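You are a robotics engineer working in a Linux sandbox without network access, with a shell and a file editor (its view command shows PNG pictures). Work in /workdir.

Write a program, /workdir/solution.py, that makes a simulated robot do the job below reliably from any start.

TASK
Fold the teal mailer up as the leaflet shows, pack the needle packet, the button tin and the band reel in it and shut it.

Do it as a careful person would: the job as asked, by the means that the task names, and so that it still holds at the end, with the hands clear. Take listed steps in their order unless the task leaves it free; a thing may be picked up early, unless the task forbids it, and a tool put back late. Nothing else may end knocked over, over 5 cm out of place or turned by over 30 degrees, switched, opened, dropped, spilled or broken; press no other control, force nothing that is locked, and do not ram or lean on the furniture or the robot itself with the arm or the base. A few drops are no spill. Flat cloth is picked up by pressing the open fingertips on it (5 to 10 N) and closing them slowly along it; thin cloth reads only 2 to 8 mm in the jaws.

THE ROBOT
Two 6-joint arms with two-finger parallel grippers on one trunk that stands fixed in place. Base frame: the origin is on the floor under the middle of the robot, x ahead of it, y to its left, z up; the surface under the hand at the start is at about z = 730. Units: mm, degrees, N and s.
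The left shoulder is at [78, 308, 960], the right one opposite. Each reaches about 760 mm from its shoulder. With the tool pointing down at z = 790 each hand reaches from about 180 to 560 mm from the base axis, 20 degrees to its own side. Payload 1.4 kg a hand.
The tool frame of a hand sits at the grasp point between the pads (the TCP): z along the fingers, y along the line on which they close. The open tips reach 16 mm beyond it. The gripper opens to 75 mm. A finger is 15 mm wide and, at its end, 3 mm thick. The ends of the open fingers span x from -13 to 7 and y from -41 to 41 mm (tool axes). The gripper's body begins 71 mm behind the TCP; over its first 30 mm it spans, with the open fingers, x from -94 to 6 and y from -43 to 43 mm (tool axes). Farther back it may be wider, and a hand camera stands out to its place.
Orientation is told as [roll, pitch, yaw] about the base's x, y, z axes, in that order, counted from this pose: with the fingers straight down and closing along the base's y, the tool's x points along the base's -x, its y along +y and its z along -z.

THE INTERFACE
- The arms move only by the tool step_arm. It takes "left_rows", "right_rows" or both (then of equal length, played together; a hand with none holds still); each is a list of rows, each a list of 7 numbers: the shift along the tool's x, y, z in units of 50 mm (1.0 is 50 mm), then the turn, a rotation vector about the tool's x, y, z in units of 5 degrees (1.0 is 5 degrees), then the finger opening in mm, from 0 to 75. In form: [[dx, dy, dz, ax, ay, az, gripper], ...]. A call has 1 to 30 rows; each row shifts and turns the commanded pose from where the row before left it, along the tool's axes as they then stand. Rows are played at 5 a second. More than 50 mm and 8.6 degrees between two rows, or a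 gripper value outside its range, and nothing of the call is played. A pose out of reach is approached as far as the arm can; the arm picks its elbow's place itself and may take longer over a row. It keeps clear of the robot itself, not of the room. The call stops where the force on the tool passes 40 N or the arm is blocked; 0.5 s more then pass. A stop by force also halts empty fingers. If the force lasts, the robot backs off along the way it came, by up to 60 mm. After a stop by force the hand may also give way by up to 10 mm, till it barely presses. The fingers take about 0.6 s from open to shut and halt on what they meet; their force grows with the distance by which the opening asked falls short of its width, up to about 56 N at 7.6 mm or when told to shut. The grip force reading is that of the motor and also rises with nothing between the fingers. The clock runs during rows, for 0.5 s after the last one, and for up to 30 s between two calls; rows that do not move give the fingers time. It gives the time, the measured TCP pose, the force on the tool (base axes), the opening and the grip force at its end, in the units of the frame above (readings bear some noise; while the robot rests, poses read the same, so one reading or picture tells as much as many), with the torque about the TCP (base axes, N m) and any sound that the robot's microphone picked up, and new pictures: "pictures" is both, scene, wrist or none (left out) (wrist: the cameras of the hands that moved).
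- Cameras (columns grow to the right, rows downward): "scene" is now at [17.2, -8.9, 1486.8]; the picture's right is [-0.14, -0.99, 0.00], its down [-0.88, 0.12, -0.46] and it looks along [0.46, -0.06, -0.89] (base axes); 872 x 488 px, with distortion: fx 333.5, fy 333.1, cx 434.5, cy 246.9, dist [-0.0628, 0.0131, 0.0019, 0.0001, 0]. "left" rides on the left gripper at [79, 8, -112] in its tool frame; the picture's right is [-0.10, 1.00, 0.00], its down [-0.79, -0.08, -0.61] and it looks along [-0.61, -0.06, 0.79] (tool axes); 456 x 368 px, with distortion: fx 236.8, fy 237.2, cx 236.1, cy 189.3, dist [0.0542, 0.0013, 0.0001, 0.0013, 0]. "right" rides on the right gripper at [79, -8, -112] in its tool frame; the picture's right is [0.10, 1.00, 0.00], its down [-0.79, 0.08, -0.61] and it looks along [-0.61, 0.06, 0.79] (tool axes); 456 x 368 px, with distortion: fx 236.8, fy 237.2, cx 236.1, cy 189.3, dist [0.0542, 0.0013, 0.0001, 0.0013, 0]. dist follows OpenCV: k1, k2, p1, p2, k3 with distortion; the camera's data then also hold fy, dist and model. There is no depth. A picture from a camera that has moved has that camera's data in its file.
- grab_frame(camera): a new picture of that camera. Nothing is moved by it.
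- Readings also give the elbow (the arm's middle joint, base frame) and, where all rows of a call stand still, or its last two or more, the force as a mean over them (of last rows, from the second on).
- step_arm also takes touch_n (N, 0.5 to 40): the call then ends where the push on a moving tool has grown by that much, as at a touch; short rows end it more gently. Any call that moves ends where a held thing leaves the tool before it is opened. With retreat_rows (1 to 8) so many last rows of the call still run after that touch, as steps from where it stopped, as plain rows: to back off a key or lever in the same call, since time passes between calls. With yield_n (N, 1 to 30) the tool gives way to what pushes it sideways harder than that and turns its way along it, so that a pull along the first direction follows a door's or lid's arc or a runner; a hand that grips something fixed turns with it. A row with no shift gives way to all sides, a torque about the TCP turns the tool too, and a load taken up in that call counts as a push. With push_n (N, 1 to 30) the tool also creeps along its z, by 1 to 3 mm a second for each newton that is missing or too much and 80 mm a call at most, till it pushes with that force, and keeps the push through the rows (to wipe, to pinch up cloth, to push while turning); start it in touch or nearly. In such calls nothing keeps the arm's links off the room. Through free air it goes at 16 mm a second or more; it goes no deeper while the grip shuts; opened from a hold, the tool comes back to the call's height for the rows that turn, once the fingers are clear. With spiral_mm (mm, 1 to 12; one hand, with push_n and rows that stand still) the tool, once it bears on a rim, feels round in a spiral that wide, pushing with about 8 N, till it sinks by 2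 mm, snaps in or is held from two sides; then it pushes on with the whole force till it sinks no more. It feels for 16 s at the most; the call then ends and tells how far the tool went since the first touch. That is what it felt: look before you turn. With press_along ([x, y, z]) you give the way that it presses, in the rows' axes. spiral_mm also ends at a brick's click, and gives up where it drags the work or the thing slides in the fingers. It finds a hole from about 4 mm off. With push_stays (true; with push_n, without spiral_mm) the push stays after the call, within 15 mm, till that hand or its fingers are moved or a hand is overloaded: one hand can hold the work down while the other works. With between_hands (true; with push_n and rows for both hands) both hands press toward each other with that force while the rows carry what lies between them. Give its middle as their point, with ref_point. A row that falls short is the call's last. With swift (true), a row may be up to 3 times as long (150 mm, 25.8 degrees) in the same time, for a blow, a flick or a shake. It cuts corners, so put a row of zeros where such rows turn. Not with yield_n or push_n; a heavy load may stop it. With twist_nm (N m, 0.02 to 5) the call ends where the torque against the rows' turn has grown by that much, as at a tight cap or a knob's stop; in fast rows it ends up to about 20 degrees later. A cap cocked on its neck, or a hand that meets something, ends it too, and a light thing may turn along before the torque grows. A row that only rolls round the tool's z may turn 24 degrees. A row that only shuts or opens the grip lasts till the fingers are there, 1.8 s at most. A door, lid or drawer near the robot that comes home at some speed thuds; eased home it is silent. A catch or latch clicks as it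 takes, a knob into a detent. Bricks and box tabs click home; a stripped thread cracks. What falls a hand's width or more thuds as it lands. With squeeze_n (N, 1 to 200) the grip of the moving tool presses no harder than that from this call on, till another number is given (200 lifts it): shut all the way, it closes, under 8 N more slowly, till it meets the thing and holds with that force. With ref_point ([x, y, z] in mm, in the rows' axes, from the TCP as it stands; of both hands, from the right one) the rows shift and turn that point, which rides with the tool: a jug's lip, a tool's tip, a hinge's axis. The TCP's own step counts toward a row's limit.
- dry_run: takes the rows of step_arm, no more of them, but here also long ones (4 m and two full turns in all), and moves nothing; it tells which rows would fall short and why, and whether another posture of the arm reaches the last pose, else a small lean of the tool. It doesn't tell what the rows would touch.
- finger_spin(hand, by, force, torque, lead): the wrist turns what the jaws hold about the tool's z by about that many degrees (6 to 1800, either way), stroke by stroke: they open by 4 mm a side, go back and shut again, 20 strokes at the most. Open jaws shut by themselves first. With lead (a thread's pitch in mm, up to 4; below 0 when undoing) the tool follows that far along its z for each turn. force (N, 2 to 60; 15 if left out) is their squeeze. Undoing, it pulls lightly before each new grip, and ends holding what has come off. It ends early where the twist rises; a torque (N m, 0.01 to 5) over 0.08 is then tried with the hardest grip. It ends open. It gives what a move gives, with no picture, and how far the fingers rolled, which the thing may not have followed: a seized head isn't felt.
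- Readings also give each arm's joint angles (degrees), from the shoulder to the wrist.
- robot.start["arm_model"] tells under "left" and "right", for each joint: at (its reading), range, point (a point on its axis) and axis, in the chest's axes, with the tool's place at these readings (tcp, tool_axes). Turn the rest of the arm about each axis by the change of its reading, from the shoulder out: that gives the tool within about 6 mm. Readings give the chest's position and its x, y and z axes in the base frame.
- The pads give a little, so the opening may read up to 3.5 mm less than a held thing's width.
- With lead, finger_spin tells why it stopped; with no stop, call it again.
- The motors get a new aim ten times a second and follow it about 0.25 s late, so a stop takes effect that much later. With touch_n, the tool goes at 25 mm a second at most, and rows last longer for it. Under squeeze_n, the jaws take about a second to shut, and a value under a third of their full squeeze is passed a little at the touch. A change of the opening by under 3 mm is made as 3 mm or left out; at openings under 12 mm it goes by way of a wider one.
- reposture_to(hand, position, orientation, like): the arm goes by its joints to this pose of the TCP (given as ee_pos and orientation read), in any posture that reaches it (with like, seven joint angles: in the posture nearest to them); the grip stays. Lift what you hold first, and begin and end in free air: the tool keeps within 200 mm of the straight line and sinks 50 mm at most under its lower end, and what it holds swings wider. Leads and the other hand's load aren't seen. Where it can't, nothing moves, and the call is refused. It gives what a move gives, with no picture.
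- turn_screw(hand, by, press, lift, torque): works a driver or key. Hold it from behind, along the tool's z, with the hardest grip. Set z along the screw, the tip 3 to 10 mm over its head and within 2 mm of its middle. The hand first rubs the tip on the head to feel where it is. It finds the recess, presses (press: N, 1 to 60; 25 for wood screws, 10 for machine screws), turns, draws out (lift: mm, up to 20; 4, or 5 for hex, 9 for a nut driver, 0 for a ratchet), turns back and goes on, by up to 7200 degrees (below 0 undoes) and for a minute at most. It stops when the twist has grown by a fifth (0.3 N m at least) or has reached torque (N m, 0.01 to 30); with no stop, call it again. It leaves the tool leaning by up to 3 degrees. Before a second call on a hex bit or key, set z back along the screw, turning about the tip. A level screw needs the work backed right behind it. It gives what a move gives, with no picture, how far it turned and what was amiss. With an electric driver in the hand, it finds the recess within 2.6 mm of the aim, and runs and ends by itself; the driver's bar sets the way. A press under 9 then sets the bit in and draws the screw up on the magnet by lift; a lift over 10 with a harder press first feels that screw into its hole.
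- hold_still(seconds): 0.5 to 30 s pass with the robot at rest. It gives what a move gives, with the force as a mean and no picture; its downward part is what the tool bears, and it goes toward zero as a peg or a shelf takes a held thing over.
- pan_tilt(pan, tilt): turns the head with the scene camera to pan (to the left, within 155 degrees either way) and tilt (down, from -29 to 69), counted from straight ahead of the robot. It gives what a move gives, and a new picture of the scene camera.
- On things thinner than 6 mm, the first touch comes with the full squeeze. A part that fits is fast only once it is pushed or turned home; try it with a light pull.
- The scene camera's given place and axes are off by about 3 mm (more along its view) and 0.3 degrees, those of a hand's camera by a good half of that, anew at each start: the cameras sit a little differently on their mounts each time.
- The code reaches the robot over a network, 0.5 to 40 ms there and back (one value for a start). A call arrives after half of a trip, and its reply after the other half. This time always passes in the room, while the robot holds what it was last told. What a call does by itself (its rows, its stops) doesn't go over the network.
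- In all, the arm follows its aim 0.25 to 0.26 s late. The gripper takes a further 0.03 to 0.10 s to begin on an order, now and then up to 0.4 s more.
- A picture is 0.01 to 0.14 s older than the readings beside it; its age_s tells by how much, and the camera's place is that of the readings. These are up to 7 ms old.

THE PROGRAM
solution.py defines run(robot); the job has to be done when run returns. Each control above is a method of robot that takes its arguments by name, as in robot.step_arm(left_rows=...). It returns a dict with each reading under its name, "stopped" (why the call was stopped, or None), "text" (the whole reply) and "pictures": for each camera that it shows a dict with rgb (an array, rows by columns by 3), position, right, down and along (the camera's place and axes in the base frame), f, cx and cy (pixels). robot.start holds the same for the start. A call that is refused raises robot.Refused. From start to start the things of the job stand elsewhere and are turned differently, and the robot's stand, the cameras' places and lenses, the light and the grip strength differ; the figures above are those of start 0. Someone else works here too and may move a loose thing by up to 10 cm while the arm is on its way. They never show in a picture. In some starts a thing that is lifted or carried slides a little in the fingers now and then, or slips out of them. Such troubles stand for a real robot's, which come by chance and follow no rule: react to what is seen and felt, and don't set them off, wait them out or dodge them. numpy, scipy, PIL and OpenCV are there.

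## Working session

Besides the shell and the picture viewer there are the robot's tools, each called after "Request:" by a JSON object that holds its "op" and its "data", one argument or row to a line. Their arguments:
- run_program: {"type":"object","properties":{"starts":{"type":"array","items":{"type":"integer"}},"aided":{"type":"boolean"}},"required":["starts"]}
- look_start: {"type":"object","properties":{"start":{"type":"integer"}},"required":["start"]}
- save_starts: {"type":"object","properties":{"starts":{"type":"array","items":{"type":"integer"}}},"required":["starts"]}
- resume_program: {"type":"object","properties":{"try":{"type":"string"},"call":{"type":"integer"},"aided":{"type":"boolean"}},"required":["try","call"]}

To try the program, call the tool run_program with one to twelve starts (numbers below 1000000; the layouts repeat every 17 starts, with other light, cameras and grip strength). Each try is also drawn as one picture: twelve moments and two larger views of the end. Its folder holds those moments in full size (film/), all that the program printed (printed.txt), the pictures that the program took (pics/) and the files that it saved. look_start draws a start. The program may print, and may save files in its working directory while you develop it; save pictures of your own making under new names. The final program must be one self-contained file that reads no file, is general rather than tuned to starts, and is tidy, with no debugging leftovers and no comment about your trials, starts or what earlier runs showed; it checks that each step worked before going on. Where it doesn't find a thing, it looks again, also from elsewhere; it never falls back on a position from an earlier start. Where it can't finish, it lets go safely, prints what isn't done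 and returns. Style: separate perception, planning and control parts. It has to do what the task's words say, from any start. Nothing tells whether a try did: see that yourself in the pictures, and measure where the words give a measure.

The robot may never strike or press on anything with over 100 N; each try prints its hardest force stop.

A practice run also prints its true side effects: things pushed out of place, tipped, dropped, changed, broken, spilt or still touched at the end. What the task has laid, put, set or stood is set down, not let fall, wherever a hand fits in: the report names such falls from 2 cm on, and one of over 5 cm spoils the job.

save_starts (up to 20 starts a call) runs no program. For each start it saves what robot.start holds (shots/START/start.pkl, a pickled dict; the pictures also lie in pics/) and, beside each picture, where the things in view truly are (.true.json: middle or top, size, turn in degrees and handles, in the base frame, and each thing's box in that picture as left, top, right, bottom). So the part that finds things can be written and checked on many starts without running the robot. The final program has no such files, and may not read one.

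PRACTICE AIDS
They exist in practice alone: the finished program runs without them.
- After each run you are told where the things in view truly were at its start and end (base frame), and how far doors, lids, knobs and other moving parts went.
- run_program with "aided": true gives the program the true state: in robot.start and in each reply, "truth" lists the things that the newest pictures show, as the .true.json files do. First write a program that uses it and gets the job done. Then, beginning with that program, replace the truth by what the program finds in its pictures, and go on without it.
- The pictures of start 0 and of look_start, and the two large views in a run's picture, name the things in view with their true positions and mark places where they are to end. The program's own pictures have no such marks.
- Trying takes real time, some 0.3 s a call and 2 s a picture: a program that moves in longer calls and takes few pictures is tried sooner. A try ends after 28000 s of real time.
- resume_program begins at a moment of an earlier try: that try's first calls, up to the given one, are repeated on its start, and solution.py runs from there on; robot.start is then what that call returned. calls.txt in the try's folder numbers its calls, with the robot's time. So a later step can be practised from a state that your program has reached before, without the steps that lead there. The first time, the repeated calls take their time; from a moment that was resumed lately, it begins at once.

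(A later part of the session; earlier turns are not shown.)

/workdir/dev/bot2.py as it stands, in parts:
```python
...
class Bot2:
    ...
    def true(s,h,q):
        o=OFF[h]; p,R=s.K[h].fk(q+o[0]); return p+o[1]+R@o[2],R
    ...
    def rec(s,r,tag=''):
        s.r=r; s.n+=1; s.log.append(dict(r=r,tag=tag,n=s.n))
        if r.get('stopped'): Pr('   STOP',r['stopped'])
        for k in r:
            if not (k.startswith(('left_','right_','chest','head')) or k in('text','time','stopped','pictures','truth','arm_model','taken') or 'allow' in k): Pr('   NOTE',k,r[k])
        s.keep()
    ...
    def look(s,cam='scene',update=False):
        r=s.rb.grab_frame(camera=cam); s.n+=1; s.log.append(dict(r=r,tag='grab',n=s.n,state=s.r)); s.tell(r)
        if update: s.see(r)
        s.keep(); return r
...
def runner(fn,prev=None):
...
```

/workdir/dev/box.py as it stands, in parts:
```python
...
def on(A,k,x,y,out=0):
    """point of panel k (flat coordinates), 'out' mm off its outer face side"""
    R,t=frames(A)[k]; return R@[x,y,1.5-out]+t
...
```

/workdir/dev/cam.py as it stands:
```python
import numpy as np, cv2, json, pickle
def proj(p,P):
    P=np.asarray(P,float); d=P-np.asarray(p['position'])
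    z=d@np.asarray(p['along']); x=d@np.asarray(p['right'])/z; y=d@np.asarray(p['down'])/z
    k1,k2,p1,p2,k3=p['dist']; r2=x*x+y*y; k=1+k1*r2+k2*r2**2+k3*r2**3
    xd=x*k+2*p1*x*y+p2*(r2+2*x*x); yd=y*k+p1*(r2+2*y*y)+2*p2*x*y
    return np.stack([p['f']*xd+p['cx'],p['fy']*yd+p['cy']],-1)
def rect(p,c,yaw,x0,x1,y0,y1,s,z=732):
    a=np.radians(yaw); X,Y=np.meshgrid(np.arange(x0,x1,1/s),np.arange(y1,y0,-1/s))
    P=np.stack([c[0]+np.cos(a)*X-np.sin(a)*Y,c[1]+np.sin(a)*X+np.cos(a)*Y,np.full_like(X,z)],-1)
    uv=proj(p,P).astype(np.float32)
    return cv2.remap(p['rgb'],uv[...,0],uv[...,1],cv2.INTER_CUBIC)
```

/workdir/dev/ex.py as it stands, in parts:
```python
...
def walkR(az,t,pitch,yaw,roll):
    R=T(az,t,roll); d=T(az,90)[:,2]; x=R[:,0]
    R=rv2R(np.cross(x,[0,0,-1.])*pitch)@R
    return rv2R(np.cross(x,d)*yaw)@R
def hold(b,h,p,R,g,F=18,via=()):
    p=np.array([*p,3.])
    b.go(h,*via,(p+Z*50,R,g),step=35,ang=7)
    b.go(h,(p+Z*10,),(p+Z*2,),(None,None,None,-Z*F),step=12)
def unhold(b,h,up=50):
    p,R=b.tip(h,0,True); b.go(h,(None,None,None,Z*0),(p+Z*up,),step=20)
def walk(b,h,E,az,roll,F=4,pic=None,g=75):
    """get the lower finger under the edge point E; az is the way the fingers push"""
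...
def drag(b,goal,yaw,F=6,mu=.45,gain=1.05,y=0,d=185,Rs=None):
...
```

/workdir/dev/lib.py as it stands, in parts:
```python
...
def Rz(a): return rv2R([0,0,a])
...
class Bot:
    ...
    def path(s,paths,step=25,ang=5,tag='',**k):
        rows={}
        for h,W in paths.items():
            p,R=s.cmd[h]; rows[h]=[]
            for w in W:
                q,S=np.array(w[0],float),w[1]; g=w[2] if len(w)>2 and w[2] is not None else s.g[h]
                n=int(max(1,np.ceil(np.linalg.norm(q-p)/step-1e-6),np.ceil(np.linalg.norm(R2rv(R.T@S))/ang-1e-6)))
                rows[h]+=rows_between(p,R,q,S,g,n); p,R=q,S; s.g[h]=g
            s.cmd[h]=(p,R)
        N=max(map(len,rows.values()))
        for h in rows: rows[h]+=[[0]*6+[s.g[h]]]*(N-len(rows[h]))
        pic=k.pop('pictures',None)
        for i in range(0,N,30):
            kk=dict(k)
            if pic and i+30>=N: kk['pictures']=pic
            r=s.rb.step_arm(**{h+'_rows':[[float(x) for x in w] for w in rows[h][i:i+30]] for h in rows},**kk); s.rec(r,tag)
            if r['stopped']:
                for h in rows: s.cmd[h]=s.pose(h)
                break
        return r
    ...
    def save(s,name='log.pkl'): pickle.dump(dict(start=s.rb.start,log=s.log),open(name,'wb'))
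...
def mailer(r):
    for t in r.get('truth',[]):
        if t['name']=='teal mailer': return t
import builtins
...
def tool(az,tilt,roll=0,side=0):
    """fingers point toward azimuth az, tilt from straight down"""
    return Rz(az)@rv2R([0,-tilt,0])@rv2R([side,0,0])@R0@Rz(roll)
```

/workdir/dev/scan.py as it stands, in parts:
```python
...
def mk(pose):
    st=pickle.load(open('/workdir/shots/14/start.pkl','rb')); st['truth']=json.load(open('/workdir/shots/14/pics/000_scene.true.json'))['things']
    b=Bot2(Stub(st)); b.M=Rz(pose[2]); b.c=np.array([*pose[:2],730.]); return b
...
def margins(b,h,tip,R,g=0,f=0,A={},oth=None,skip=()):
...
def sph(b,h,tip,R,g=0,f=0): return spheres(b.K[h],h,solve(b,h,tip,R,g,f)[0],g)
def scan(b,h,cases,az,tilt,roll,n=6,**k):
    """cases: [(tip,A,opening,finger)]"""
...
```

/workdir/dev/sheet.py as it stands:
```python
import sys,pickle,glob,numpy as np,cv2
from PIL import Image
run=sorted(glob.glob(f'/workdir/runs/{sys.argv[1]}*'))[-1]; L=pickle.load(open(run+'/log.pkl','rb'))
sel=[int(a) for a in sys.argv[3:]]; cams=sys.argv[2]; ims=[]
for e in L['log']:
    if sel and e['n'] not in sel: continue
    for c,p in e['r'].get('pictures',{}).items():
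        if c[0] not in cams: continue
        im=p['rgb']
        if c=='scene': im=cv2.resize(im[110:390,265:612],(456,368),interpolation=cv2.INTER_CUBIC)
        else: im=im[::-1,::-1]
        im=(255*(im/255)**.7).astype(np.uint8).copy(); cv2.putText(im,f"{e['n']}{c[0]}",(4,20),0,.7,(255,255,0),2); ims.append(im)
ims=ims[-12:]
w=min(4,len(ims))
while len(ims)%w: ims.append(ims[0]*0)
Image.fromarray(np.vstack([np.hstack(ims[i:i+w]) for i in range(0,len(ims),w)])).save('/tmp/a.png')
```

```bash
cd /workdir; cat runs/025_start14/out.txt | cut -c1-130; python3 dev/sheet.py 025 r
```

```text
#6 l tip [-185.9   -0.9   51.7] err [-0.9 -0.9 -1.3] F [ 0.1 -0.7  3.5] o 0.0
#6 r tip [185.6   0.6  51.7] err [ 0.6  0.6 -1.3] F [ 0.1 -0.5  1.7] o 0.0
#7 l tip [-184.5   -2.1    3.8] err [ 0.5 -2.1 -0.2] F [ 0.2  0.4 -8.2] o 0.0
#7 r tip [187.6  -0.6   4.3] err [ 2.6 -0.6  0.3] F [ -0.6  -0.  -10.3] o 0.0
#8 l tip [-155.5   22.3    4.6] err [3.3 2.8 0.6] F [ 2.1  1.6 -6. ] o 0.0
#8 r tip [212.5 -43.9   5.2] err [ 6.4 -2.7  1.2] F [ 1.  -2.8 -7. ] o 0.0
#9 l tip [-157.6   19.8   42.2] err [ 1.2  0.2 -0.8] F [-0.3 -1.   3.8] o 0.0
#9 r tip [207.5 -40.8  43. ] err [1.4 0.4 0. ] F [ 0.6 -0.1  5.8] o 0.0
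      [22.5 -4.9  2. ] -8.0 tilt 0 
  now [340.0, -7.0, 732.0] -120.0
#11 r tip [111.1 228.3  98.2] err [ 1.1 -1.7 -1.8] F [ 0.5 -0.2  2. ] o 75.0
#12 l tip [-9.4  4.6 52. ] err [ 0.6 -0.4 -1. ] F [-0.  -0.5  0.6] o 70.0
#13 l tip [-12.5   0.4   2.3] err [-2.5 -4.6 -2.7] F [  1.1   0.  -23.2] o 69.9
#14 r tip [ 89.5 233.1  41.6] err [ 1.  -0.9  1.6] F [ 0.2 -0.3  1.2] o 75.0
#15 r tip [ 85.8 234.   13.9] err [-0.7 -0.  13.9] F [-0.7 -0.2 -6.7] o 74.9
#16 r tip [ 59.2 235.9   2.1] err [-18.3   1.9   2.1] F [-1.  -0.1 -1.2] o 75.0
#17 r tip [ 55.9 237.8   7.9] err [-21.6   3.8   0.9] F [-0.5  0.1  1. ] o 75.0
      [0. 0. 1.] 0.0 tilt 0 
#18 r tip [ 56.1 235.8  20.8] err [-21.4   1.8  13.8] F [ 0.4 -0.2  1.5] o 75.0
      [0. 0. 1.] 0.0 tilt 0 
#19 r tip [ 59.3 235.2  12.8] err [-9.2  1.2  5.8] F [ 0.6 -0.4  0.4] o 75.0
      [0. 0. 1.] 0.0 tilt 0 
#20 r tip [ 60.3 225.   43.2] err [ 0.3  0.2 -1. ] F [0.6 0.1 1.2] o 72.0
      [0. 0. 1.] 0.0 tilt 0 
#21 r tip [ 58.9 202.1  97.6] err [ 1.1  0.8 -0.3] F [-1.3  0.2 -1.2] o 69.0
      [0. 0. 1.] 0.0 tilt 0 
#22 r tip [ 57.7 158.8 144.1] err [ 2.2 -0.3  1.4] F [-0.9 -0.2 -0.2] o 63.0
      [0. 0. 1.] 0.0 tilt 0 
#23 l tip [-9.   3.5 34.4] err [ 1.  -1.5 -0.6] F [-0.7 -0.5  1.3] o 70.0
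#24 l tip [-172.7   -1.    48.3] err [-0.7 -1.  -1.7] F [-0.2 -0.5  2.1] o 70.0
#25 l tip [-177.4   -1.    52.1] err [ 0.6 -1.  -0.9] F [-0.6 -0.5  1.8] o 70.0
#26 l tip [-178.5   -4.2    2.8] err [-0.5 -4.2 -2.2] F [  0.4   0.3 -19.9] o 70.0
#27 r tip [ 55.1  89.2 175. ] err [0.1 1.6 0.7] F [-0.5 -0.4 -0.3] o 60.1
      [0. 0. 2.] 0.0 tilt 0 
#28 r tip [ 57.   -1.4 167.1] err [2.  2.1 1.8] F [-3.3 -1.1 -4. ] o 60.1
      [0. 0. 2.] 0.0 tilt 0 
#29 r tip [ 56.5 -74.1 111.5] err [ 1.5  0.9 -0.8] F [-2.9 -1.4 -5.4] o 60.1
      [0. 0. 2.] 0.0 tilt 0 
#30 r tip [ 56.7 -80.  104.7] err [ 1.7  0.6 -0.7] F [-1.9 -1.1 -3.8] o 60.1
      [0. 0. 2.] 0.0 tilt 0 
#32 r tip [ 56.8  87.2 173.6] err [ 1.8 -0.3 -0.7] F [-1.2  0.4 -0.8] o 60.1
      [0. 0. 2.] 0.0 tilt 0 
#33 r tip [152.3  85.8 191. ] err [ 2.3 -0.2  1. ] F [-1.3 -0.1 -0.7] o 60.1
      [0. 0. 2.] 0.0 tilt 0 
      [0. 0. 2.] 0.0 tilt 0 
```

View /tmp/a.png

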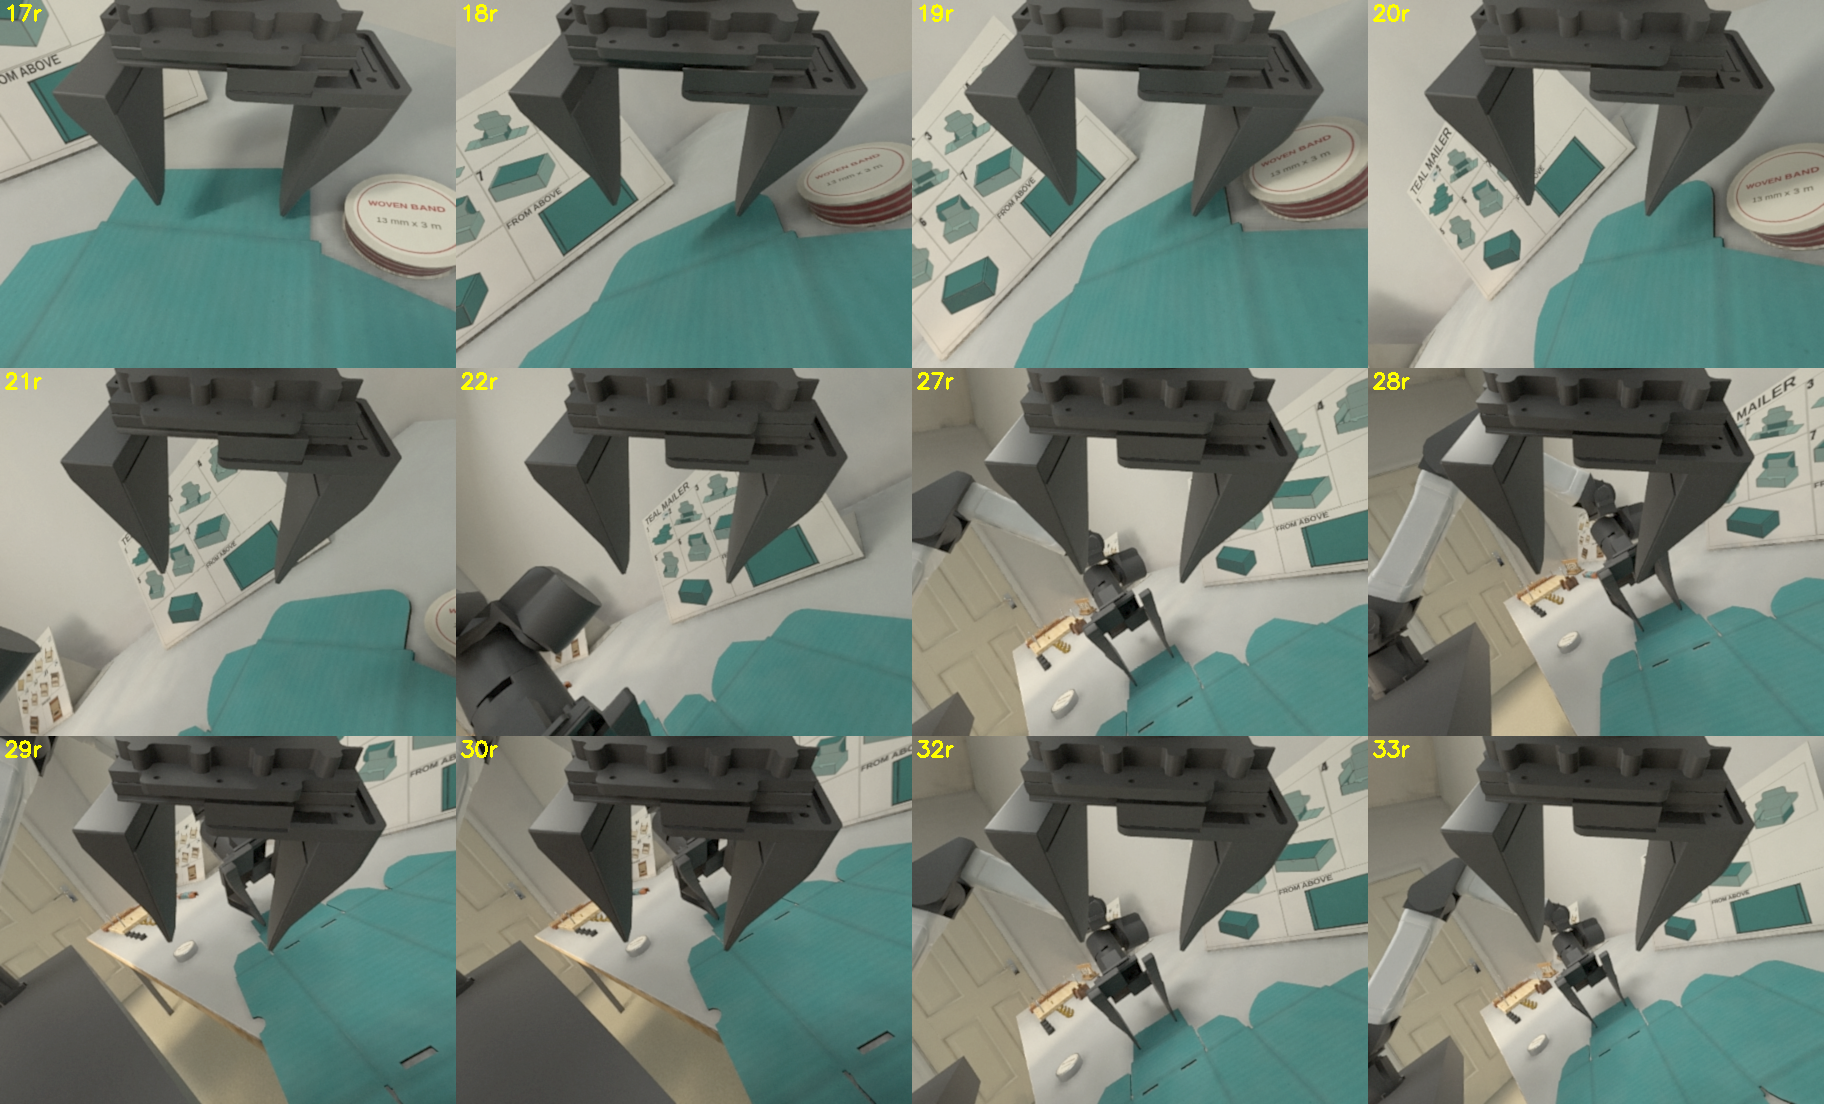

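```bash
cd /workdir/dev; cat > /tmp/t.py <<'E'
from lib import *
from cam import *
import json
from PIL import Image
ims=[]
for s in range(17):
    st=pickle.load(open(f'/workdir/shots/{s}/start.pkl','rb')); p=st['pictures']['scene']
    im=rect(p,(0,0),-90,-600,600,120,780,0.3,730).copy()
    for x in(200,300,400,500,600,700): cv2.line(im,(0,int((780-x)*.3)),(8,int((780-x)*.3)),(255,255,0))
    for y in range(-500,501,100): cv2.line(im,(int((600-y)*.3),190),(int((600-y)*.3),198),(255,255,0))
    cv2.putText(im,str(s),(12,18),0,.6,(255,255,0),2); ims.append(im)
    T=json.load(open(f'/workdir/shots/{s}/pics/000_scene.true.json'))['things']
    print(s,[(t['name'][:6],[int(v) for v in t['centre'][:2]]) for t in T if t['name'] in('needle packet','button tin','band reel','teal mailer')])
while len(ims)%4: ims.append(ims[0]*0)
Image.fromarray(np.vstack([np.hstack(ims[i:i+4]) for i in range(0,len(ims),4)])).save('/tmp/a.png')
E
python3 - < /tmp/t.py
```

```text
0 [('teal m', [361, -40]), ('needle', [279, -385]), ('button', [325, 289]), ('band r', [420, -286])]
1 [('teal m', [434, -9]), ('needle', [430, -194]), ('button', [486, 353]), ('band r', [370, -304])]
2 [('teal m', [339, -37]), ('needle', [525, -409]), ('button', [419, 280]), ('band r', [338, -358])]
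3 [('teal m', [383, 81]), ('needle', [554, -309]), ('button', [416, 369]), ('band r', [426, -190])]
4 [('teal m', [330, -22]), ('needle', [533, -307]), ('button', [312, 326]), ('band r', [325, -375])]
5 [('teal m', [407, 6]), ('needle', [602, -167]), ('button', [417, 273]), ('band r', [289, -284])]
6 [('teal m', [444, -151]), ('needle', [560, -476]), ('button', [403, 163]), ('band r', [397, -455])]
7 [('teal m', [401, -153]), ('needle', [411, -442]), ('button', [241, 167]), ('band r', [273, -414])]
8 [('teal m', [282, -100]), ('needle', [429, -424]), ('button', [415, 138]), ('band r', [437, -317])]
9 [('teal m', [386, -69]), ('needle', [507, -400]), ('button', [268, 185]), ('band r', [295, -276])]
10 [('teal m', [476, 118]), ('needle', [458, -315]), ('button', [353, 334]), ('band r', [359, -248])]
11 [('teal m', [388, -179]), ('needle', [610, -362]), ('button', [549, 304]), ('band r', [348, -476])]
12 [('teal m', [348, -52]), ('needle', [230, -369]), ('button', [272, 168]), ('band r', [386, -449])]
13 [('teal m', [453, -81]), ('needle', [558, -371]), ('button', [549, 211]), ('band r', [352, -365])]
14 [('teal m', [373, -12]), ('needle', [395, -305]), ('button', [302, 300]), ('band r', [483, -226])]
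15 [('teal m', [441, 94]), ('needle', [361, -102]), ('button', [385, 377]), ('band r', [380, -220])]
16 [('teal m', [475, 53]), ('needle', [546, -286]), ('button', [342, 334]), ('band r', [366, -197])]
```

View /tmp/a.png

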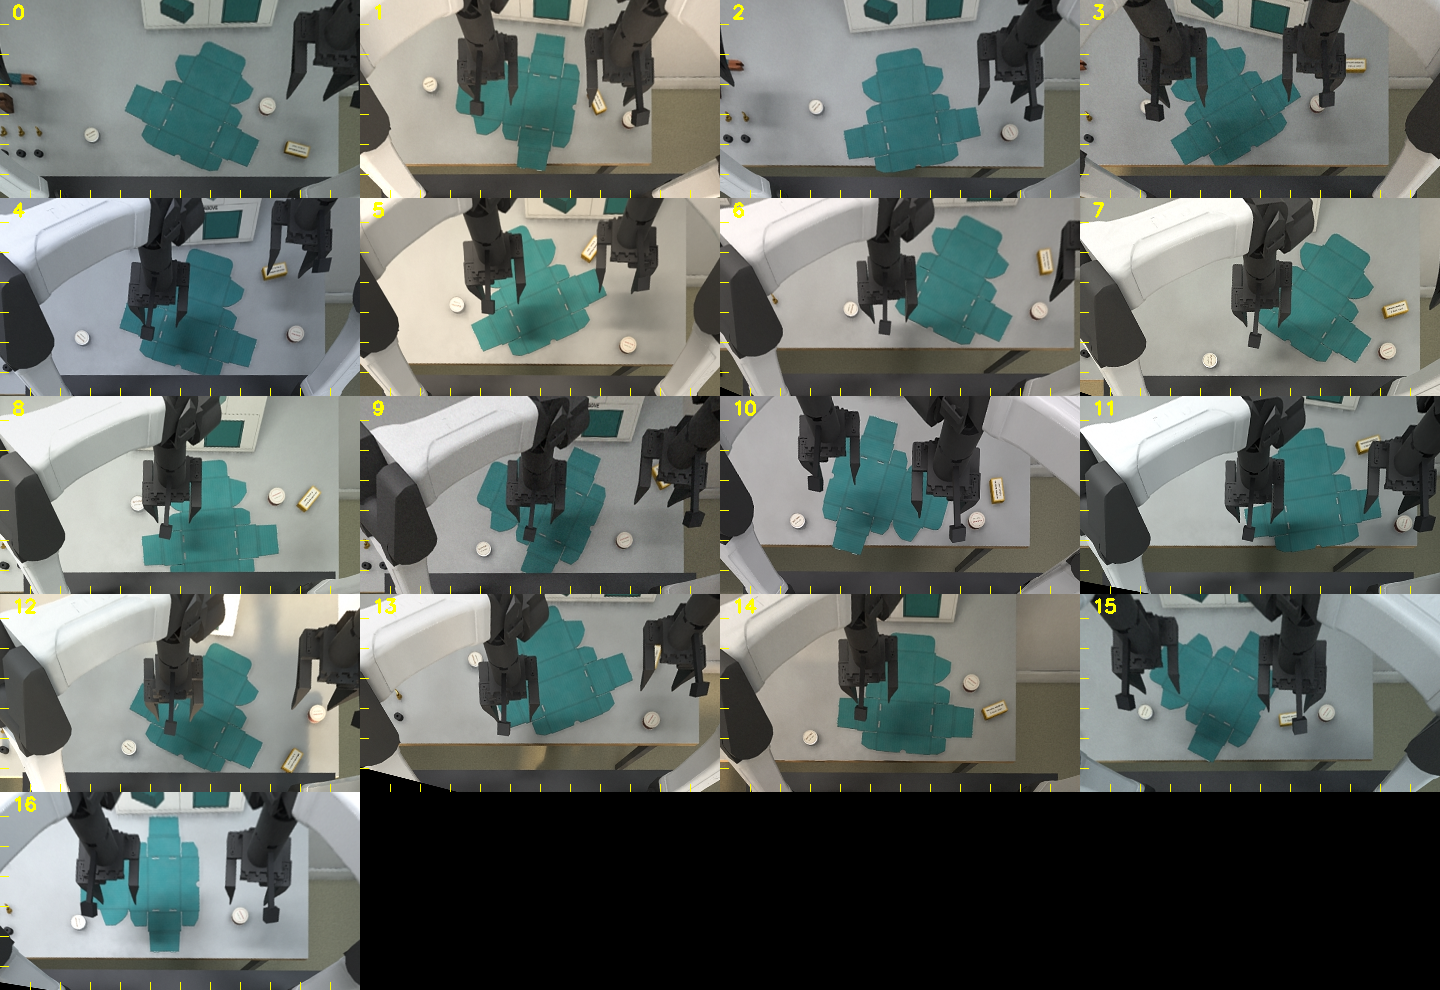

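```bash
cd /workdir; cat >> dev/ex.py <<'E'
def thing(b,name):
    for e in [dict(r=b.rb.start)]+b.log:
        for t in e['r'].get('truth',[]):
            if t['name']==name: out=t
    return out
def W2M(b,p): return b.M.T@(np.array([*p[:2],730.])-b.c)
def park(b,h,src,dst,yaw0=0,yaw1=0,lean=10,w=75):
    R0_,R1_=[b.M.T@tool(0,lean)@Rz(-y) for y in(yaw0,yaw1)]; a,c=W2M(b,src),W2M(b,dst)
    b.go(h,(a+Z*70,R0_,w),step=35,ang=7); b.go(h,(a+Z*3,),step=15)
    b.go(h,(None,None,0),squeeze_n=20); b.go(h,(a+Z*60,),(c+Z*60,R1_),(c+Z*15,),(c+Z*3,),step=25,ang=7)
    b.go(h,(None,None,w),(None,),(None,),squeeze_n=200); b.go(h,(c+Z*70,),step=25)
E
cat > solution.py <<'E'
import sys; sys.path.insert(0,'/workdir/dev')
from ex import *
def main(b):
    b.A={}
    park(b,'right',(395,-305),(300,-320),23,0)
    park(b,'right',(483,-226),(545,-325),0,0,20)
    drag(b,(340,10),-112)
    drag(b,(335,-5),-121)
    b.go("right",([190,100,120],T(50,20,20),75),([110,230,100],T(70,15,70),75),step=35,ang=7)
    hold(b,'left',(-10,5),T(-80,35),70,22)
    f=walk(b,'right',(76.5,234),90,90,F=3.5,pic='wrist')
    go=lambda *W,**k: b.go('right',*W,f=f,**k)
    def P(a): return on({'B':a},'B',np.interp(a,[0,16,60,90],[66,60,55,55]),np.interp(a,[90,140],[230,224]),np.interp(a,[0,16,60,90],[3,6,5,2]))
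    def R(a): return T(np.interp(a,[0,45,90,143],[90,90,120,120]),np.interp(a,[0,15,45,100,143],[45,55,58,55,40]),np.interp(a,[0,45,100,143],[90,55,40,55]))
    def sweep(seq): go(*[(P(a),R(a),np.interp(a,[0,45,90],[75,65,60]),Z*0) for a in seq],step=25,ang=12,pic='both',A=lambda u:{'B':np.interp(u,[0,1],[seq[0],seq[-1]])}); b.A={'B':seq[-1]}
    for seq in ((4,8,12,16),(20,25,30,35),(40,45,50,55)): sweep(seq)
    unhold(b,'left',30); b.go('left',([-172,0,50],T(-70,38)))
    hold(b,'left',(-178,0),T(-80,45),72,20)
    for seq in ((60,65,70,75,80),(90,100,110),(120,130,140),(143,)): sweep(seq)
    b.rec(b.rb.hold_still(seconds=15))
    sweep((130,120,110,100,90,80)); go(([150,86,190],None,60),pic='both'); b.look()
run=runner(main)
E
python3 dev/stub.py 14
```

```text
  now [340, 10, 731] -112
  now [335, -5, 731] -121
   near before 34 4 {'r:Tk': (7, 2)}
   near before 39 5 {'r:Tk': (8, 0)}
   near before 44 12 {'r:Tk': (8, 0)}
last #45 r tip [151.   84.7 191.9] err [ 1.  -1.3  1.9] F [-0. -0. -0.] o 60.0
```

Request:
{"op": "run_program", "data": {
  "starts": [14],
  "aided": true
}}

```text
start 14: the program ran to its end; ended at 109 s after 46 calls; force stops 0; side effects: parcel left side is still touched; picture: runs/026_start14/film.png
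truly, at the start (base frame, mm): teal mailer middle [373.0, -12.0, 731.0], turned -94.0 degrees; needle packet middle [395.0, -305.0, 738.0], turned -67.0 degrees; teal mailer inside top [377.0, -13.0, 733.0], turned -94.0 degrees; button tin middle [302.0, 300.0, 738.0], turned -44.0 degrees; band reel middle [483.0, -226.0, 738.0], turned -127.0 degrees; teal mailer left front ear middle [298.0, 108.0, 731.0], turned to -0.0 degrees (shut 90.0, open 0.0); teal mailer left outer wall middle [382.0, 112.0, 731.0], turned to -0.0 degrees (shut 90.0, open 0.0); teal mailer front wall middle [288.0, -6.0, 731.0], turned to 0.0 degrees (shut 90.0, open 0.0); teal mailer left wall top middle [385.0, 147.0, 731.0], turned to 0.0 degrees (shut 90.0, open 0.0); teal mailer left inner wall middle [388.0, 181.0, 731.0], turned to 0.0 degrees (shut 90.0, open 0.0); teal mailer left back ear middle [465.0, 95.0, 731.0], turned to 0.0 degrees (shut 90.0, open 0.0); teal mailer back wall middle [458.0, -19.0, 731.0], turned to -0.0 degrees (shut 90.0, open 0.0); teal mailer right front ear middle [280.0, -119.0, 731.0], turned to -0.0 degrees (shut 90.0, open 0.0); teal mailer right outer wall middle [363.0, -137.0, 731.0], turned to -0.0 degrees (shut 90.0, open 0.0); teal mailer left lid wing middle [550.0, 79.0, 731.0], turned to 0.0 degrees (shut 90.0, open 0.0); teal mailer lid middle [542.0, -26.0, 731.0], turned to -0.0 degrees (shut 90.0, open 0.0)
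truly, at the end (base frame, mm): teal mailer middle [344.0, 41.0, 731.0], turned -128.0 degrees; needle packet middle [403.0, -317.0, 738.0], turned -67.0 degrees; teal mailer inside top [347.0, 38.0, 733.0], turned -128.0 degrees; button tin middle [302.0, 300.0, 738.0], turned -44.0 degrees; band reel middle [544.0, -326.0, 738.0], turned -123.0 degrees; teal mailer left wall top middle [443.0, 166.0, 731.0], turned to 0.6 degrees (shut 90.0, open 0.0); teal mailer left outer wall middle [421.0, 139.0, 731.0], turned to -0.1 degrees (shut 90.0, open 0.0); teal mailer left inner wall middle [464.0, 193.0, 732.0], turned to 0.1 degrees (shut 90.0, open 0.0); teal mailer left back ear middle [479.0, 79.0, 741.0], turned to 0.1 degrees (shut 90.0, open 0.0); teal mailer left front ear middle [348.0, 182.0, 732.0], turned to 1.1 degrees (shut 90.0, open 0.0); teal mailer left lid wing middle [538.0, 22.0, 767.0], turned to 0.0 degrees (shut 90.0, open 0.0); teal mailer back wall middle [410.0, -12.0, 741.0], turned to 18.1 degrees (shut 90.0, open 0.0); teal mailer front wall middle [277.0, 93.0, 732.0], turned to 1.0 degrees (shut 90.0, open 0.0); teal mailer right lid wing middle [407.0, -144.0, 767.0], turned to -0.0 degrees (shut 90.0, open 0.0); teal mailer lid middle [472.0, -61.0, 767.0], turned to -0.3 degrees (shut 90.0, open 0.0); teal mailer right back ear middle [338.0, -100.0, 741.0], turned to -0.0 degrees (shut 90.0, open 0.0)
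truly, parts that move: teal mailer left front ear turns from 90 (shut) to 0 (open) degrees: -0 at the start, -0 to 1.3 on the way, 1.1 at the end; teal mailer left outer wall turns from 90 (shut) to 0 (open) degrees: -0 at the start, -0.1 to 0.3 on the way, -0.1 at the end; teal mailer front wall turns from 90 (shut) to 0 (open) degrees: 0 at the start, 0 to 2 on the way, 1 at the end; teal mailer left wall top turns from 90 (shut) to 0 (open) degrees: 0 at the start, -0.1 to 0.6 on the way, 0.6 at the end; teal mailer left inner wall turns from 90 (shut) to 0 (open) degrees: 0 at the start, 0 to 0.1 on the way, 0.1 at the end; teal mailer left back ear turns from 90 (shut) to 0 (open) degrees: 0 at the start, 0 to 0.1 on the way, 0.1 at the end; teal mailer back wall turns from 90 (shut) to 0 (open) degrees: -0 at the start, -0 to 46.2 on the way, 18.1 at the end; teal mailer right front ear turns from 90 (shut) to 0 (open) degrees: -0 at the start, -0 to -0 on the way, 0 at the end
```

```bash
cd /workdir; cat runs/026_start14/out.txt | cut -c1-130 | tail -n +22; python3 dev/sheet.py 026 s
```

```text
  now [354.0, 3.0, 732.0] -109.0
#18 l tip [-184.3    1.2   53.5] err [0.7 1.2 0.5] F [ 0.  -0.6  2.5] o 0.0
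#18 r tip [185.1  -1.5  53.7] err [ 0.1 -1.5  0.7] F [-0.1 -0.2  0.6] o 0.0
#19 l tip [-183.5   -2.8    4.1] err [ 1.5 -2.8  0.1] F [ 0.3  0.6 -8.7] o 0.0
#19 r tip [185.5  -0.4   4.1] err [ 0.5 -0.4  0.1] F [-0.5 -0.1 -9.8] o 0.0
#20 l tip [-160.5   32.2    4.9] err [5.6 8.  0.9] F [ 1.2  1.7 -5.4] o 0.0
#20 r tip [198.8 -58.3   5.2] err [ 3.8 -1.8  1.2] F [ -0.5  -2.9 -11.7] o 0.0
#21 l tip [-163.8   25.7   42.2] err [ 2.3  1.4 -0.8] F [-0.6 -1.1  3.7] o 0.0
#21 r tip [196.  -55.7  43. ] err [1.  0.8 0. ] F [ 0.5 -0.2  5. ] o 0.0
      [16.2 -7.1  2. ] -12.0 tilt 0 
  now [342.0, -10.0, 732.0] -121.0
#23 r tip [110.3 228.   98.4] err [ 0.3 -2.  -1.6] F [ 0.8 -0.2  2.5] o 75.0
#24 l tip [-9.8  4.7 50.5] err [ 0.2 -0.3 -2.5] F [-0.6 -1.2  1.7] o 70.1
#25 l tip [-11.9  -0.4   2.5] err [-1.9 -5.4 -2.5] F [  1.    0.1 -23.1] o 70.0
#26 r tip [ 88.7 232.   42. ] err [ 0.2 -2.   2. ] F [-0.  -0.2  0.8] o 75.0
#27 r tip [ 86.8 233.4  -1.1] err [ 0.3 -0.6 -1.1] F [-0.4 -0.4 -2.9] o 75.0
#28 r tip [ 72.  234.8  -0.6] err [-5.5  0.8 -0.6] F [-3.1 -0.3 -1.8] o 75.0
#29 r tip [ 71.6 235.1   2.9] err [-5.9  1.1 -4.1] F [-2.9  0.   1.6] o 75.0
      [0. 0. 1.] 1.0 tilt 0 
#30 r tip [ 70.2 235.5  10.4] err [-7.3  1.6  3.4] F [-1.3 -0.9  3.3] o 75.0
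      [0. 0. 1.] 1.0 tilt 0 B=3 Lid=2
#31 r tip [ 69.5 234.6   6.4] err [ 1.   0.6 -0.6] F [-1.7 -0.2  1.1] o 75.0
      [0. 0. 1.] 1.0 tilt 0 B=2 Lid=2
#32 r tip [ 67.5 227.2  36. ] err [ 7.5  2.3 -8.2] F [-0.5 -0.4  3. ] o 72.1
      [0. 0. 1.] 1.0 tilt 0 B=9 Lid=6
#33 r tip [ 66.  205.4  88.6] err [ 8.2  4.  -9.3] F [-1.8 -0.8  0.6] o 66.5
      [0. 0. 1.] 1.0 tilt 0 B=26 Lid=11
#34 r tip [ 64.5 164.  135.4] err [ 8.9  4.8 -7.3] F [-2.6 -1.   0.7] o 63.7
      [0. 0. 1.] 1.0 tilt 0 B=46 Lid=11
#35 l tip [-8.7  1.4 33.9] err [ 1.3 -3.6 -1.1] F [-0.5  0.1  1.4] o 70.0
#36 l tip [-169.8   -0.1   49.4] err [ 2.2 -0.1 -0.6] F [-0.9 -0.8  3.1] o 70.1
#37 l tip [-176.2   -1.4   52.7] err [ 1.8 -1.4 -0.3] F [-1.  -0.5  2.7] o 70.1
#38 l tip [-179.7   -2.     2.6] err [-1.7 -2.  -2.4] F [  0.6   0.2 -20.2] o 69.9
#39 r tip [ 56.8  87.7 176.3] err [1.8 0.2 2. ] F [-0.9 -0.4 -0.5] o 60.6
      [-44.7 -24.6   1. ] -7.0 tilt 0 B=18 F=1 lfe=1
#40 r tip [ 56.4  -3.  166.5] err [1.4 0.5 1.2] F [-1.9 -0.6 -2.9] o 60.6
      [-44.7 -24.6   1. ] -7.0 tilt 0 B=18 F=1 lfe=1
#41 r tip [ 57.2 -75.  111.7] err [ 2.2 -0.  -0.6] F [-1.6 -0.9 -3. ] o 60.6
      [-44.7 -24.6   1. ] -7.0 tilt 0 B=18 lfe=1
#42 r tip [ 56.8 -80.1 104.8] err [ 1.8  0.5 -0.6] F [-1.9 -1.1 -3.9] o 60.6
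      [-44.7 -24.6   1. ] -7.0 tilt 0 B=18 lfe=1
#44 r tip [ 54.5  89.1 173.6] err [-0.5  1.6 -0.7] F [-0.4  0.3 -0.2] o 60.6
      [-44.7 -24.6   1. ] -7.0 tilt 0 B=18 F=1 lfe=1
#45 r tip [151.1  86.7 191.2] err [1.1 0.7 1.2] F [-1.4 -0.  -0.8] o 60.6
      [-44.7 -24.6   1. ] -7.0 tilt 0 B=18 F=1 lfe=1
      [-44.7 -24.6   1. ] -7.0 tilt 0 B=18 F=1 lfe=1
```

```bash
cd /workdir; cat > solution.py <<'E'
import sys; sys.path.insert(0,'/workdir/dev')
from ex import *
def main(b):
    b.A={'B':50}; f=-int(np.sign(walkR(90,15,0,0,90)[2,1]))
    go=lambda *W,**k: b.go('right',*W,f=f,**k)
    def P(a): return on({'B':a},'B',np.interp(a,[0,16,60,90],[66,60,55,55]),np.interp(a,[90,140],[230,224]),np.interp(a,[0,16,60,90],[3,6,5,2]))
    def R(a): return T(np.interp(a,[0,45,90,143],[90,90,120,120]),np.interp(a,[0,15,45,100,143],[45,55,58,55,40]),np.interp(a,[0,45,100,143],[90,55,40,55]))
    def sweep(seq,pic='scene'): go(*[(P(a),R(a),np.interp(a,[0,45,90],[75,65,60]),Z*0) for a in seq],step=25,ang=12,pic=pic,A=lambda u:{'B':np.interp(u,[0,1],[seq[0],seq[-1]])}); b.A={'B':seq[-1]}
    sweep((45,35,25,16))
    unhold(b,'left',30); b.go('left',([-172,0,50],T(-70,38)))
    hold(b,'left',(-178,0),T(-80,45),72,20)
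    for seq in ((20,30,40,50),(60,65,70,75,80),(90,100,110),(120,130,140),(143,)): sweep(seq,'both')
    b.rec(b.rb.hold_still(seconds=15))
    sweep((130,120,110,100,90,80)); go(([150,86,190],None,60),pic='both'); b.look()
run=runner(main,('026_start14',34))
E
python3 dev/stub.py 026:34
```

```text
   near before 40 7 {'r:Tk': (7, 6)}
   near before 46 12 {'r:Tk': (7, 0)}
last #47 r tip [157.2  86.4 184. ] err [ 7.2  0.4 -6. ] F [-0.1 -0.8  2.6] o 60.0
```

Request:
{"op": "resume_program", "data": {
  "try": "026_start14",
  "call": 34,
  "aided": true
}}

```text
start 14: the program ran to its end; ended at 114 s after 14 calls; force stops 0; side effects: parcel left inner is still touched; picture: runs/027_start14/film.png
truly, at the start (base frame, mm): teal mailer middle [373.0, -12.0, 731.0], turned -94.0 degrees; needle packet middle [395.0, -305.0, 738.0], turned -67.0 degrees; teal mailer inside top [377.0, -13.0, 733.0], turned -94.0 degrees; button tin middle [302.0, 300.0, 738.0], turned -44.0 degrees; band reel middle [483.0, -226.0, 738.0], turned -127.0 degrees; teal mailer left front ear middle [298.0, 108.0, 731.0], turned to -0.0 degrees (shut 90.0, open 0.0); teal mailer left outer wall middle [382.0, 112.0, 731.0], turned to -0.0 degrees (shut 90.0, open 0.0); teal mailer front wall middle [288.0, -6.0, 731.0], turned to 0.0 degrees (shut 90.0, open 0.0); teal mailer left wall top middle [385.0, 147.0, 731.0], turned to 0.0 degrees (shut 90.0, open 0.0); teal mailer left inner wall middle [388.0, 181.0, 731.0], turned to 0.0 degrees (shut 90.0, open 0.0); teal mailer left back ear middle [465.0, 95.0, 731.0], turned to 0.0 degrees (shut 90.0, open 0.0); teal mailer back wall middle [458.0, -19.0, 731.0], turned to -0.0 degrees (shut 90.0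, open 0.0); teal mailer right front ear middle [280.0, -119.0, 731.0], turned to -0.0 degrees (shut 90.0, open 0.0); teal mailer right outer wall middle [363.0, -137.0, 731.0], turned to -0.0 degrees (shut 90.0, open 0.0); teal mailer left lid wing middle [550.0, 79.0, 731.0], turned to 0.0 degrees (shut 90.0, open 0.0); teal mailer lid middle [542.0, -26.0, 731.0], turned to -0.0 degrees (shut 90.0, open 0.0)
truly, at the end (base frame, mm): teal mailer middle [342.0, -10.0, 732.0], turned -120.0 degrees; needle packet middle [403.0, -317.0, 738.0], turned -67.0 degrees; teal mailer inside top [345.0, -12.0, 733.0], turned -120.0 degrees; button tin middle [302.0, 300.0, 738.0], turned -44.0 degrees; band reel middle [544.0, -326.0, 738.0], turned -123.0 degrees; teal mailer left inner wall middle [440.0, 158.0, 731.0], turned to 1.0 degrees (shut 90.0, open 0.0); teal mailer left wall top middle [422.0, 128.0, 731.0], turned to -0.8 degrees (shut 90.0, open 0.0); teal mailer left outer wall middle [405.0, 98.0, 732.0], turned to -0.2 degrees (shut 90.0, open 0.0); teal mailer left back ear middle [451.0, 58.0, 761.0], turned to -1.2 degrees (shut 90.0, open 0.0); teal mailer left front ear middle [327.0, 131.0, 732.0], turned to 1.3 degrees (shut 90.0, open 0.0); teal mailer right lid wing middle [353.0, -138.0, 845.0], turned to 0.0 degrees (shut 90.0, open 0.0); teal mailer left lid wing middle [459.0, 43.0, 845.0], turned to 0.0 degrees (shut 90.0, open 0.0); teal mailer tuck flap middle [417.0, -54.0, 924.0], turned to 0.0 degrees (shut 90.0, open 0.0); teal mailer lid middle [406.0, -47.0, 845.0], turned to 1.4 degrees (shut 90.0, open 0.0); teal mailer right back ear middle [336.0, -138.0, 761.0], turned to -1.2 degrees (shut 90.0, open 0.0); teal mailer back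 wall middle [393.0, -40.0, 763.0], turned to 79.1 degrees (shut 90.0, open 0.0)
truly, parts that move: teal mailer left front ear turns from 90 (shut) to 0 (open) degrees: -0 at the start, -0 to 1.7 on the way, 1.3 at the end; teal mailer left outer wall turns from 90 (shut) to 0 (open) degrees: -0 at the start, -0.2 to 2.2 on the way, -0.2 at the end; teal mailer front wall turns from 90 (shut) to 0 (open) degrees: 0 at the start, 0 to 0.1 on the way, 0.1 at the end; teal mailer left wall top turns from 90 (shut) to 0 (open) degrees: 0 at the start, -0.9 to 1.4 on the way, -0.8 at the end; teal mailer left inner wall turns from 90 (shut) to 0 (open) degrees: 0 at the start, 0 to 1.7 on the way, 1 at the end; teal mailer left back ear turns from 90 (shut) to 0 (open) degrees: 0 at the start, -3 to 0.1 on the way, -1.2 at the end; teal mailer back wall turns from 90 (shut) to 0 (open) degrees: -0 at the start, -0 to 104.1 on the way, 79.1 at the end; teal mailer right front ear turns from 90 (shut) to 0 (open) degrees: -0 at the start, -0 to -0 on the way, 0 at the end
```

```bash
cd /workdir; cat runs/027_start14/out.txt | cut -c1-130; python3 dev/sheet.py 027 s
```

```text
#35 r tip [ 62.4 224.4  43.4] err [ 2.4 -0.4 -0.9] F [-0.2  0.   1.4] o 69.9
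      [0. 0. 1.] 1.0 tilt 0 B=18
#36 l tip [-8.7  4.3 35.5] err [ 1.3 -0.7  0.5] F [-0.4 -0.2  0.9] o 70.1
#37 l tip [-172.1   -0.1   49.7] err [-0.1 -0.1 -0.3] F [-0.  -0.1  0.4] o 70.1
#38 l tip [-177.8   -0.6   52.9] err [ 0.2 -0.6 -0.1] F [-0.3 -0.3  1.1] o 70.1
#39 l tip [-179.8   -1.5    2.8] err [-1.8 -1.5 -2.2] F [  0.5   0.2 -19.8] o 69.9
#40 r tip [ 57.2 180.6 133.2] err [1.  9.4 0.3] F [-1.5 -1.3 -1.2] o 64.0
      [-0.9 -0.5 12. ] 1.0 tilt 4 B=40 li=2 lo=1 lt=1 Lid=7
#41 r tip [ 55.8  96.5 175.5] err [0.8 9.  1.1] F [-0.8 -1.7  0. ] o 61.0
      [0. 0. 8.] 1.0 tilt 3 B=72 lfe=2 li=1 lo=2 Lid=9
#42 r tip [ 56.    2.5 166.5] err [1.  6.  1.2] F [-2.9 -1.6 -2.9] o 61.0
      [0. 0. 3.] 1.0 tilt 1 B=104 lfe=1 li=1 Lid=8
#43 r tip [ 53.2 -70.6 115. ] err [-1.8  4.3  2.7] F [-2.3 -1.9 -5.2] o 61.0
      [0. 0. 2.] 1.0 tilt 0 lfe=1 li=1 Lid=8
#44 r tip [ 53.2 -76.2 107.8] err [-1.8  4.4  2.4] F [-2.2 -1.9 -5.3] o 61.0
      [0. 0. 2.] 1.0 tilt 0 lbe=-1 lfe=1 li=1 Lid=11
#46 r tip [ 54.1  88.5 174.9] err [-0.9  1.   0.6] F [0.2 0.3 0.2] o 61.0
      [0. 0. 2.] 1.0 tilt 0 B=81 lbe=-1 lfe=1 li=1 Lid=1 rbe=-1
#47 r tip [150.4  87.2 189.8] err [ 0.4  1.2 -0.2] F [-0.6 -0.1 -0.2] o 61.0
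      [0. 0. 2.] 1.0 tilt 0 B=79 lbe=-1 lfe=1 li=1 Lid=1 rbe=-1
      [0. 0. 2.] 1.0 tilt 0 B=79 lbe=-1 lfe=1 li=1 Lid=1 rbe=-1
```

```bash
cd /workdir/dev; cat > /tmp/t.py <<'E'
from scan import *
b=mk((430,0,-90))
A0={'B':82}
print('hold'); scan(b,'left',[((-175,0,3),A0,72,0)],(-90,-80,-70),(25,35,45),(0,180))
oth=sph(b,'left',(-175,0,3),T(-80,35),72)
print('front walk')
for x in(-45,45):
  for az in(0,15):
   for roll in(90,-90):
    out=[]
    for W in((12,0,-8),(12,22,-8),(12,22,12),(35,22,12),(45,10,5)):
        R=walkR(az,*W,roll); f=-int(np.sign(walkR(az,15,0,0,roll)[2,1])); m=margins(b,'right',(x,-117,5),R,75,f,A0,oth,skip=('F',)); k=min(m,key=m.get); out.append((round(m[k]),k))
    print(x,az,roll,out)
for a in(45,90,140):
    A={'B':82,'F':a}; print('F',a); scan(b,'right',[(on(A,'F',-40,-104,3),A,0,0)],(0,20,40,60),(15,30,45),(0,45,90,135,180,-45,-90),oth=oth)
A0={'B':82,'F':84}
for e,sy in(('rfe',-1),('rbe',1)):
  for a in(0,45,90,140):
    A={**A0,e:a}; 
    if e=='rbe': A['rfe']=84
    print(e,a,on(A,e,128,sy*78,4)); scan(b,'right',[(on(A,e,128,sy*78,4),A,0,0)],range(0,181,20),(20,30,40,50),(0,45,90,135,180,-45,-90,-135),oth=oth)
E
time python3 - < /tmp/t.py
```

```text
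hold
(-70, 35, 0) 36 lw@0; (-90, 45, 0) 31 table@0; (-80, 45, 0) 31 table@0; (-70, 45, 0) 31 table@0; (-90, 25, 180) 28 li@0; (-80, 35, 0) 27 lw@0
front walk
-45 0 90 [(-19, 'j6'), (-30, 'j6'), (-60, 'j6'), (-68, 'j6'), (-52, 'j6')]
-45 0 -90 [(1, 'arm'), (37, 'arm'), (17, 'arm'), (40, 'table'), (30, 'plat')]
-45 15 90 [(5, 'j6'), (-6, 'j6'), (-37, 'j6'), (-38, 'j6'), (-18, 'j6')]
-45 15 -90 [(-2, 'arm'), (21, 'arm'), (17, 'arm'), (40, 'table'), (30, 'plat')]
45 0 90 [(-4, 'j6'), (-17, 'j6'), (-48, 'j6'), (-55, 'j6'), (-38, 'j6')]
45 0 -90 [(55, 'table'), (52, 'table'), (52, 'table'), (40, 'table'), (30, 'plat')]
45 15 90 [(19, 'j6'), (6, 'j6'), (-25, 'j6'), (-25, 'j6'), (-4, 'j6')]
45 15 -90 [(55, 'table'), (52, 'table'), (52, 'table'), (40, 'table'), (30, 'plat')]
F 45
(0, 15, 0) 31 F@0; (20, 15, 0) 31 F@0; (0, 15, 45) 30 F@0; (0, 30, -90) 30 F@0; (20, 15, -90) 30 F@0; (40, 15, 0) 30 arm@0
F 90
(0, 45, 45) 39 F@0; (0, 45, -90) 38 arm@0; (20, 45, -90) 38 F@0; (0, 45, 0) 37 plat@0; (20, 45, -45) 36 F@0; (0, 30, 0) 35 F@0
F 140
(20, 45, 0) 49 F@0; (20, 45, 45) 49 F@0; (20, 30, 0) 48 F@0; (0, 45, 0) 47 arm@0; (0, 45, 45) 47 j6@0; (20, 30, 45) 47 F@0
rfe 0 [128.  -60.5  25. ]
(0, 50, 45) 28 j3@0; (40, 50, 45) 28 rfe@0; (40, 50, 0) 26 rfe@0; (0, 50, -90) 25 plat@0; (40, 50, 90) 25 rfe@0; (0, 40, -135) 24 rfe@0
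rfe 45 [119.7 -32.6  27.9]
(60, 50, 45) 32 rfe@0; (40, 50, 45) 31 rfe@0; (40, 50, 90) 31 rfe@0; (60, 50, 90) 31 rfe@0; (80, 50, 45) 30 rfe@0; (80, 50, 0) 29 rfe@0
rfe 90 [ 94.  -18.7  29.3]
(80, 40, 135) 32 rfe@0; (60, 50, 90) 30 rfe@0; (100, 40, 180) 30 ri@0; (60, 40, 135) 29 rfe@0; (100, 30, 180) 29 rfe@0; (100, 50, 0) 29 rfe@0
rfe 140 [ 63.5 -29.2  28.2]
(100, 40, 180) 22 rfe@0; (100, 50, 0) 20 rfe@0; (100, 40, 0) 19 rfe@0; (80, 50, 135) 18 ri@0; (100, 30, 180) 16 rfe@0; (80, 40, 135) 15 rfe@0
rbe 0 [128.   61.3  24.7]
(20, 50, 45) 28 rbe@0; (20, 50, 90) 26 rbe@0; (20, 50, -45) 24 rbe@0; (40, 50, 45) 24 rbe@0; (20, 40, 90) 21 rbe@0; (40, 50, 90) 21 rbe@0
rbe 45 [119.7  33.5  28.6]
(100, 50, 90) 28 rbe@0; (100, 40, 180) 26 rbe@0; (80, 40, 135) 24 rbe@0; (80, 50, 90) 24 rbe@0; (60, 50, 135) 23 table@0; (80, 50, 135) 23 table@0
rbe 90 [94.  19.7 30.6]
(60, 50, 90) 33 rbe@0; (80, 40, 135) 31 rbe@0; (60, 40, 135) 29 rfe@0; (60, 40, 90) 27 rbe@0; (60, 30, 135) 26 rbe@0; (60, 50, 0) 24 rfe@0
rbe 140 [63.5 30.1 29.1]
(0, 40, -45) 27 F@0; (20, 30, -45) 26 rbe@0; (80, 50, -45) 26 rbe@0; (20, 30, 90) 25 rbe@0; (20, 30, -90) 25 rbe@0; (20, 40, -45) 24 F@0
real	0m11.448s
user	0m11.257s
sys	0m0.138s
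```

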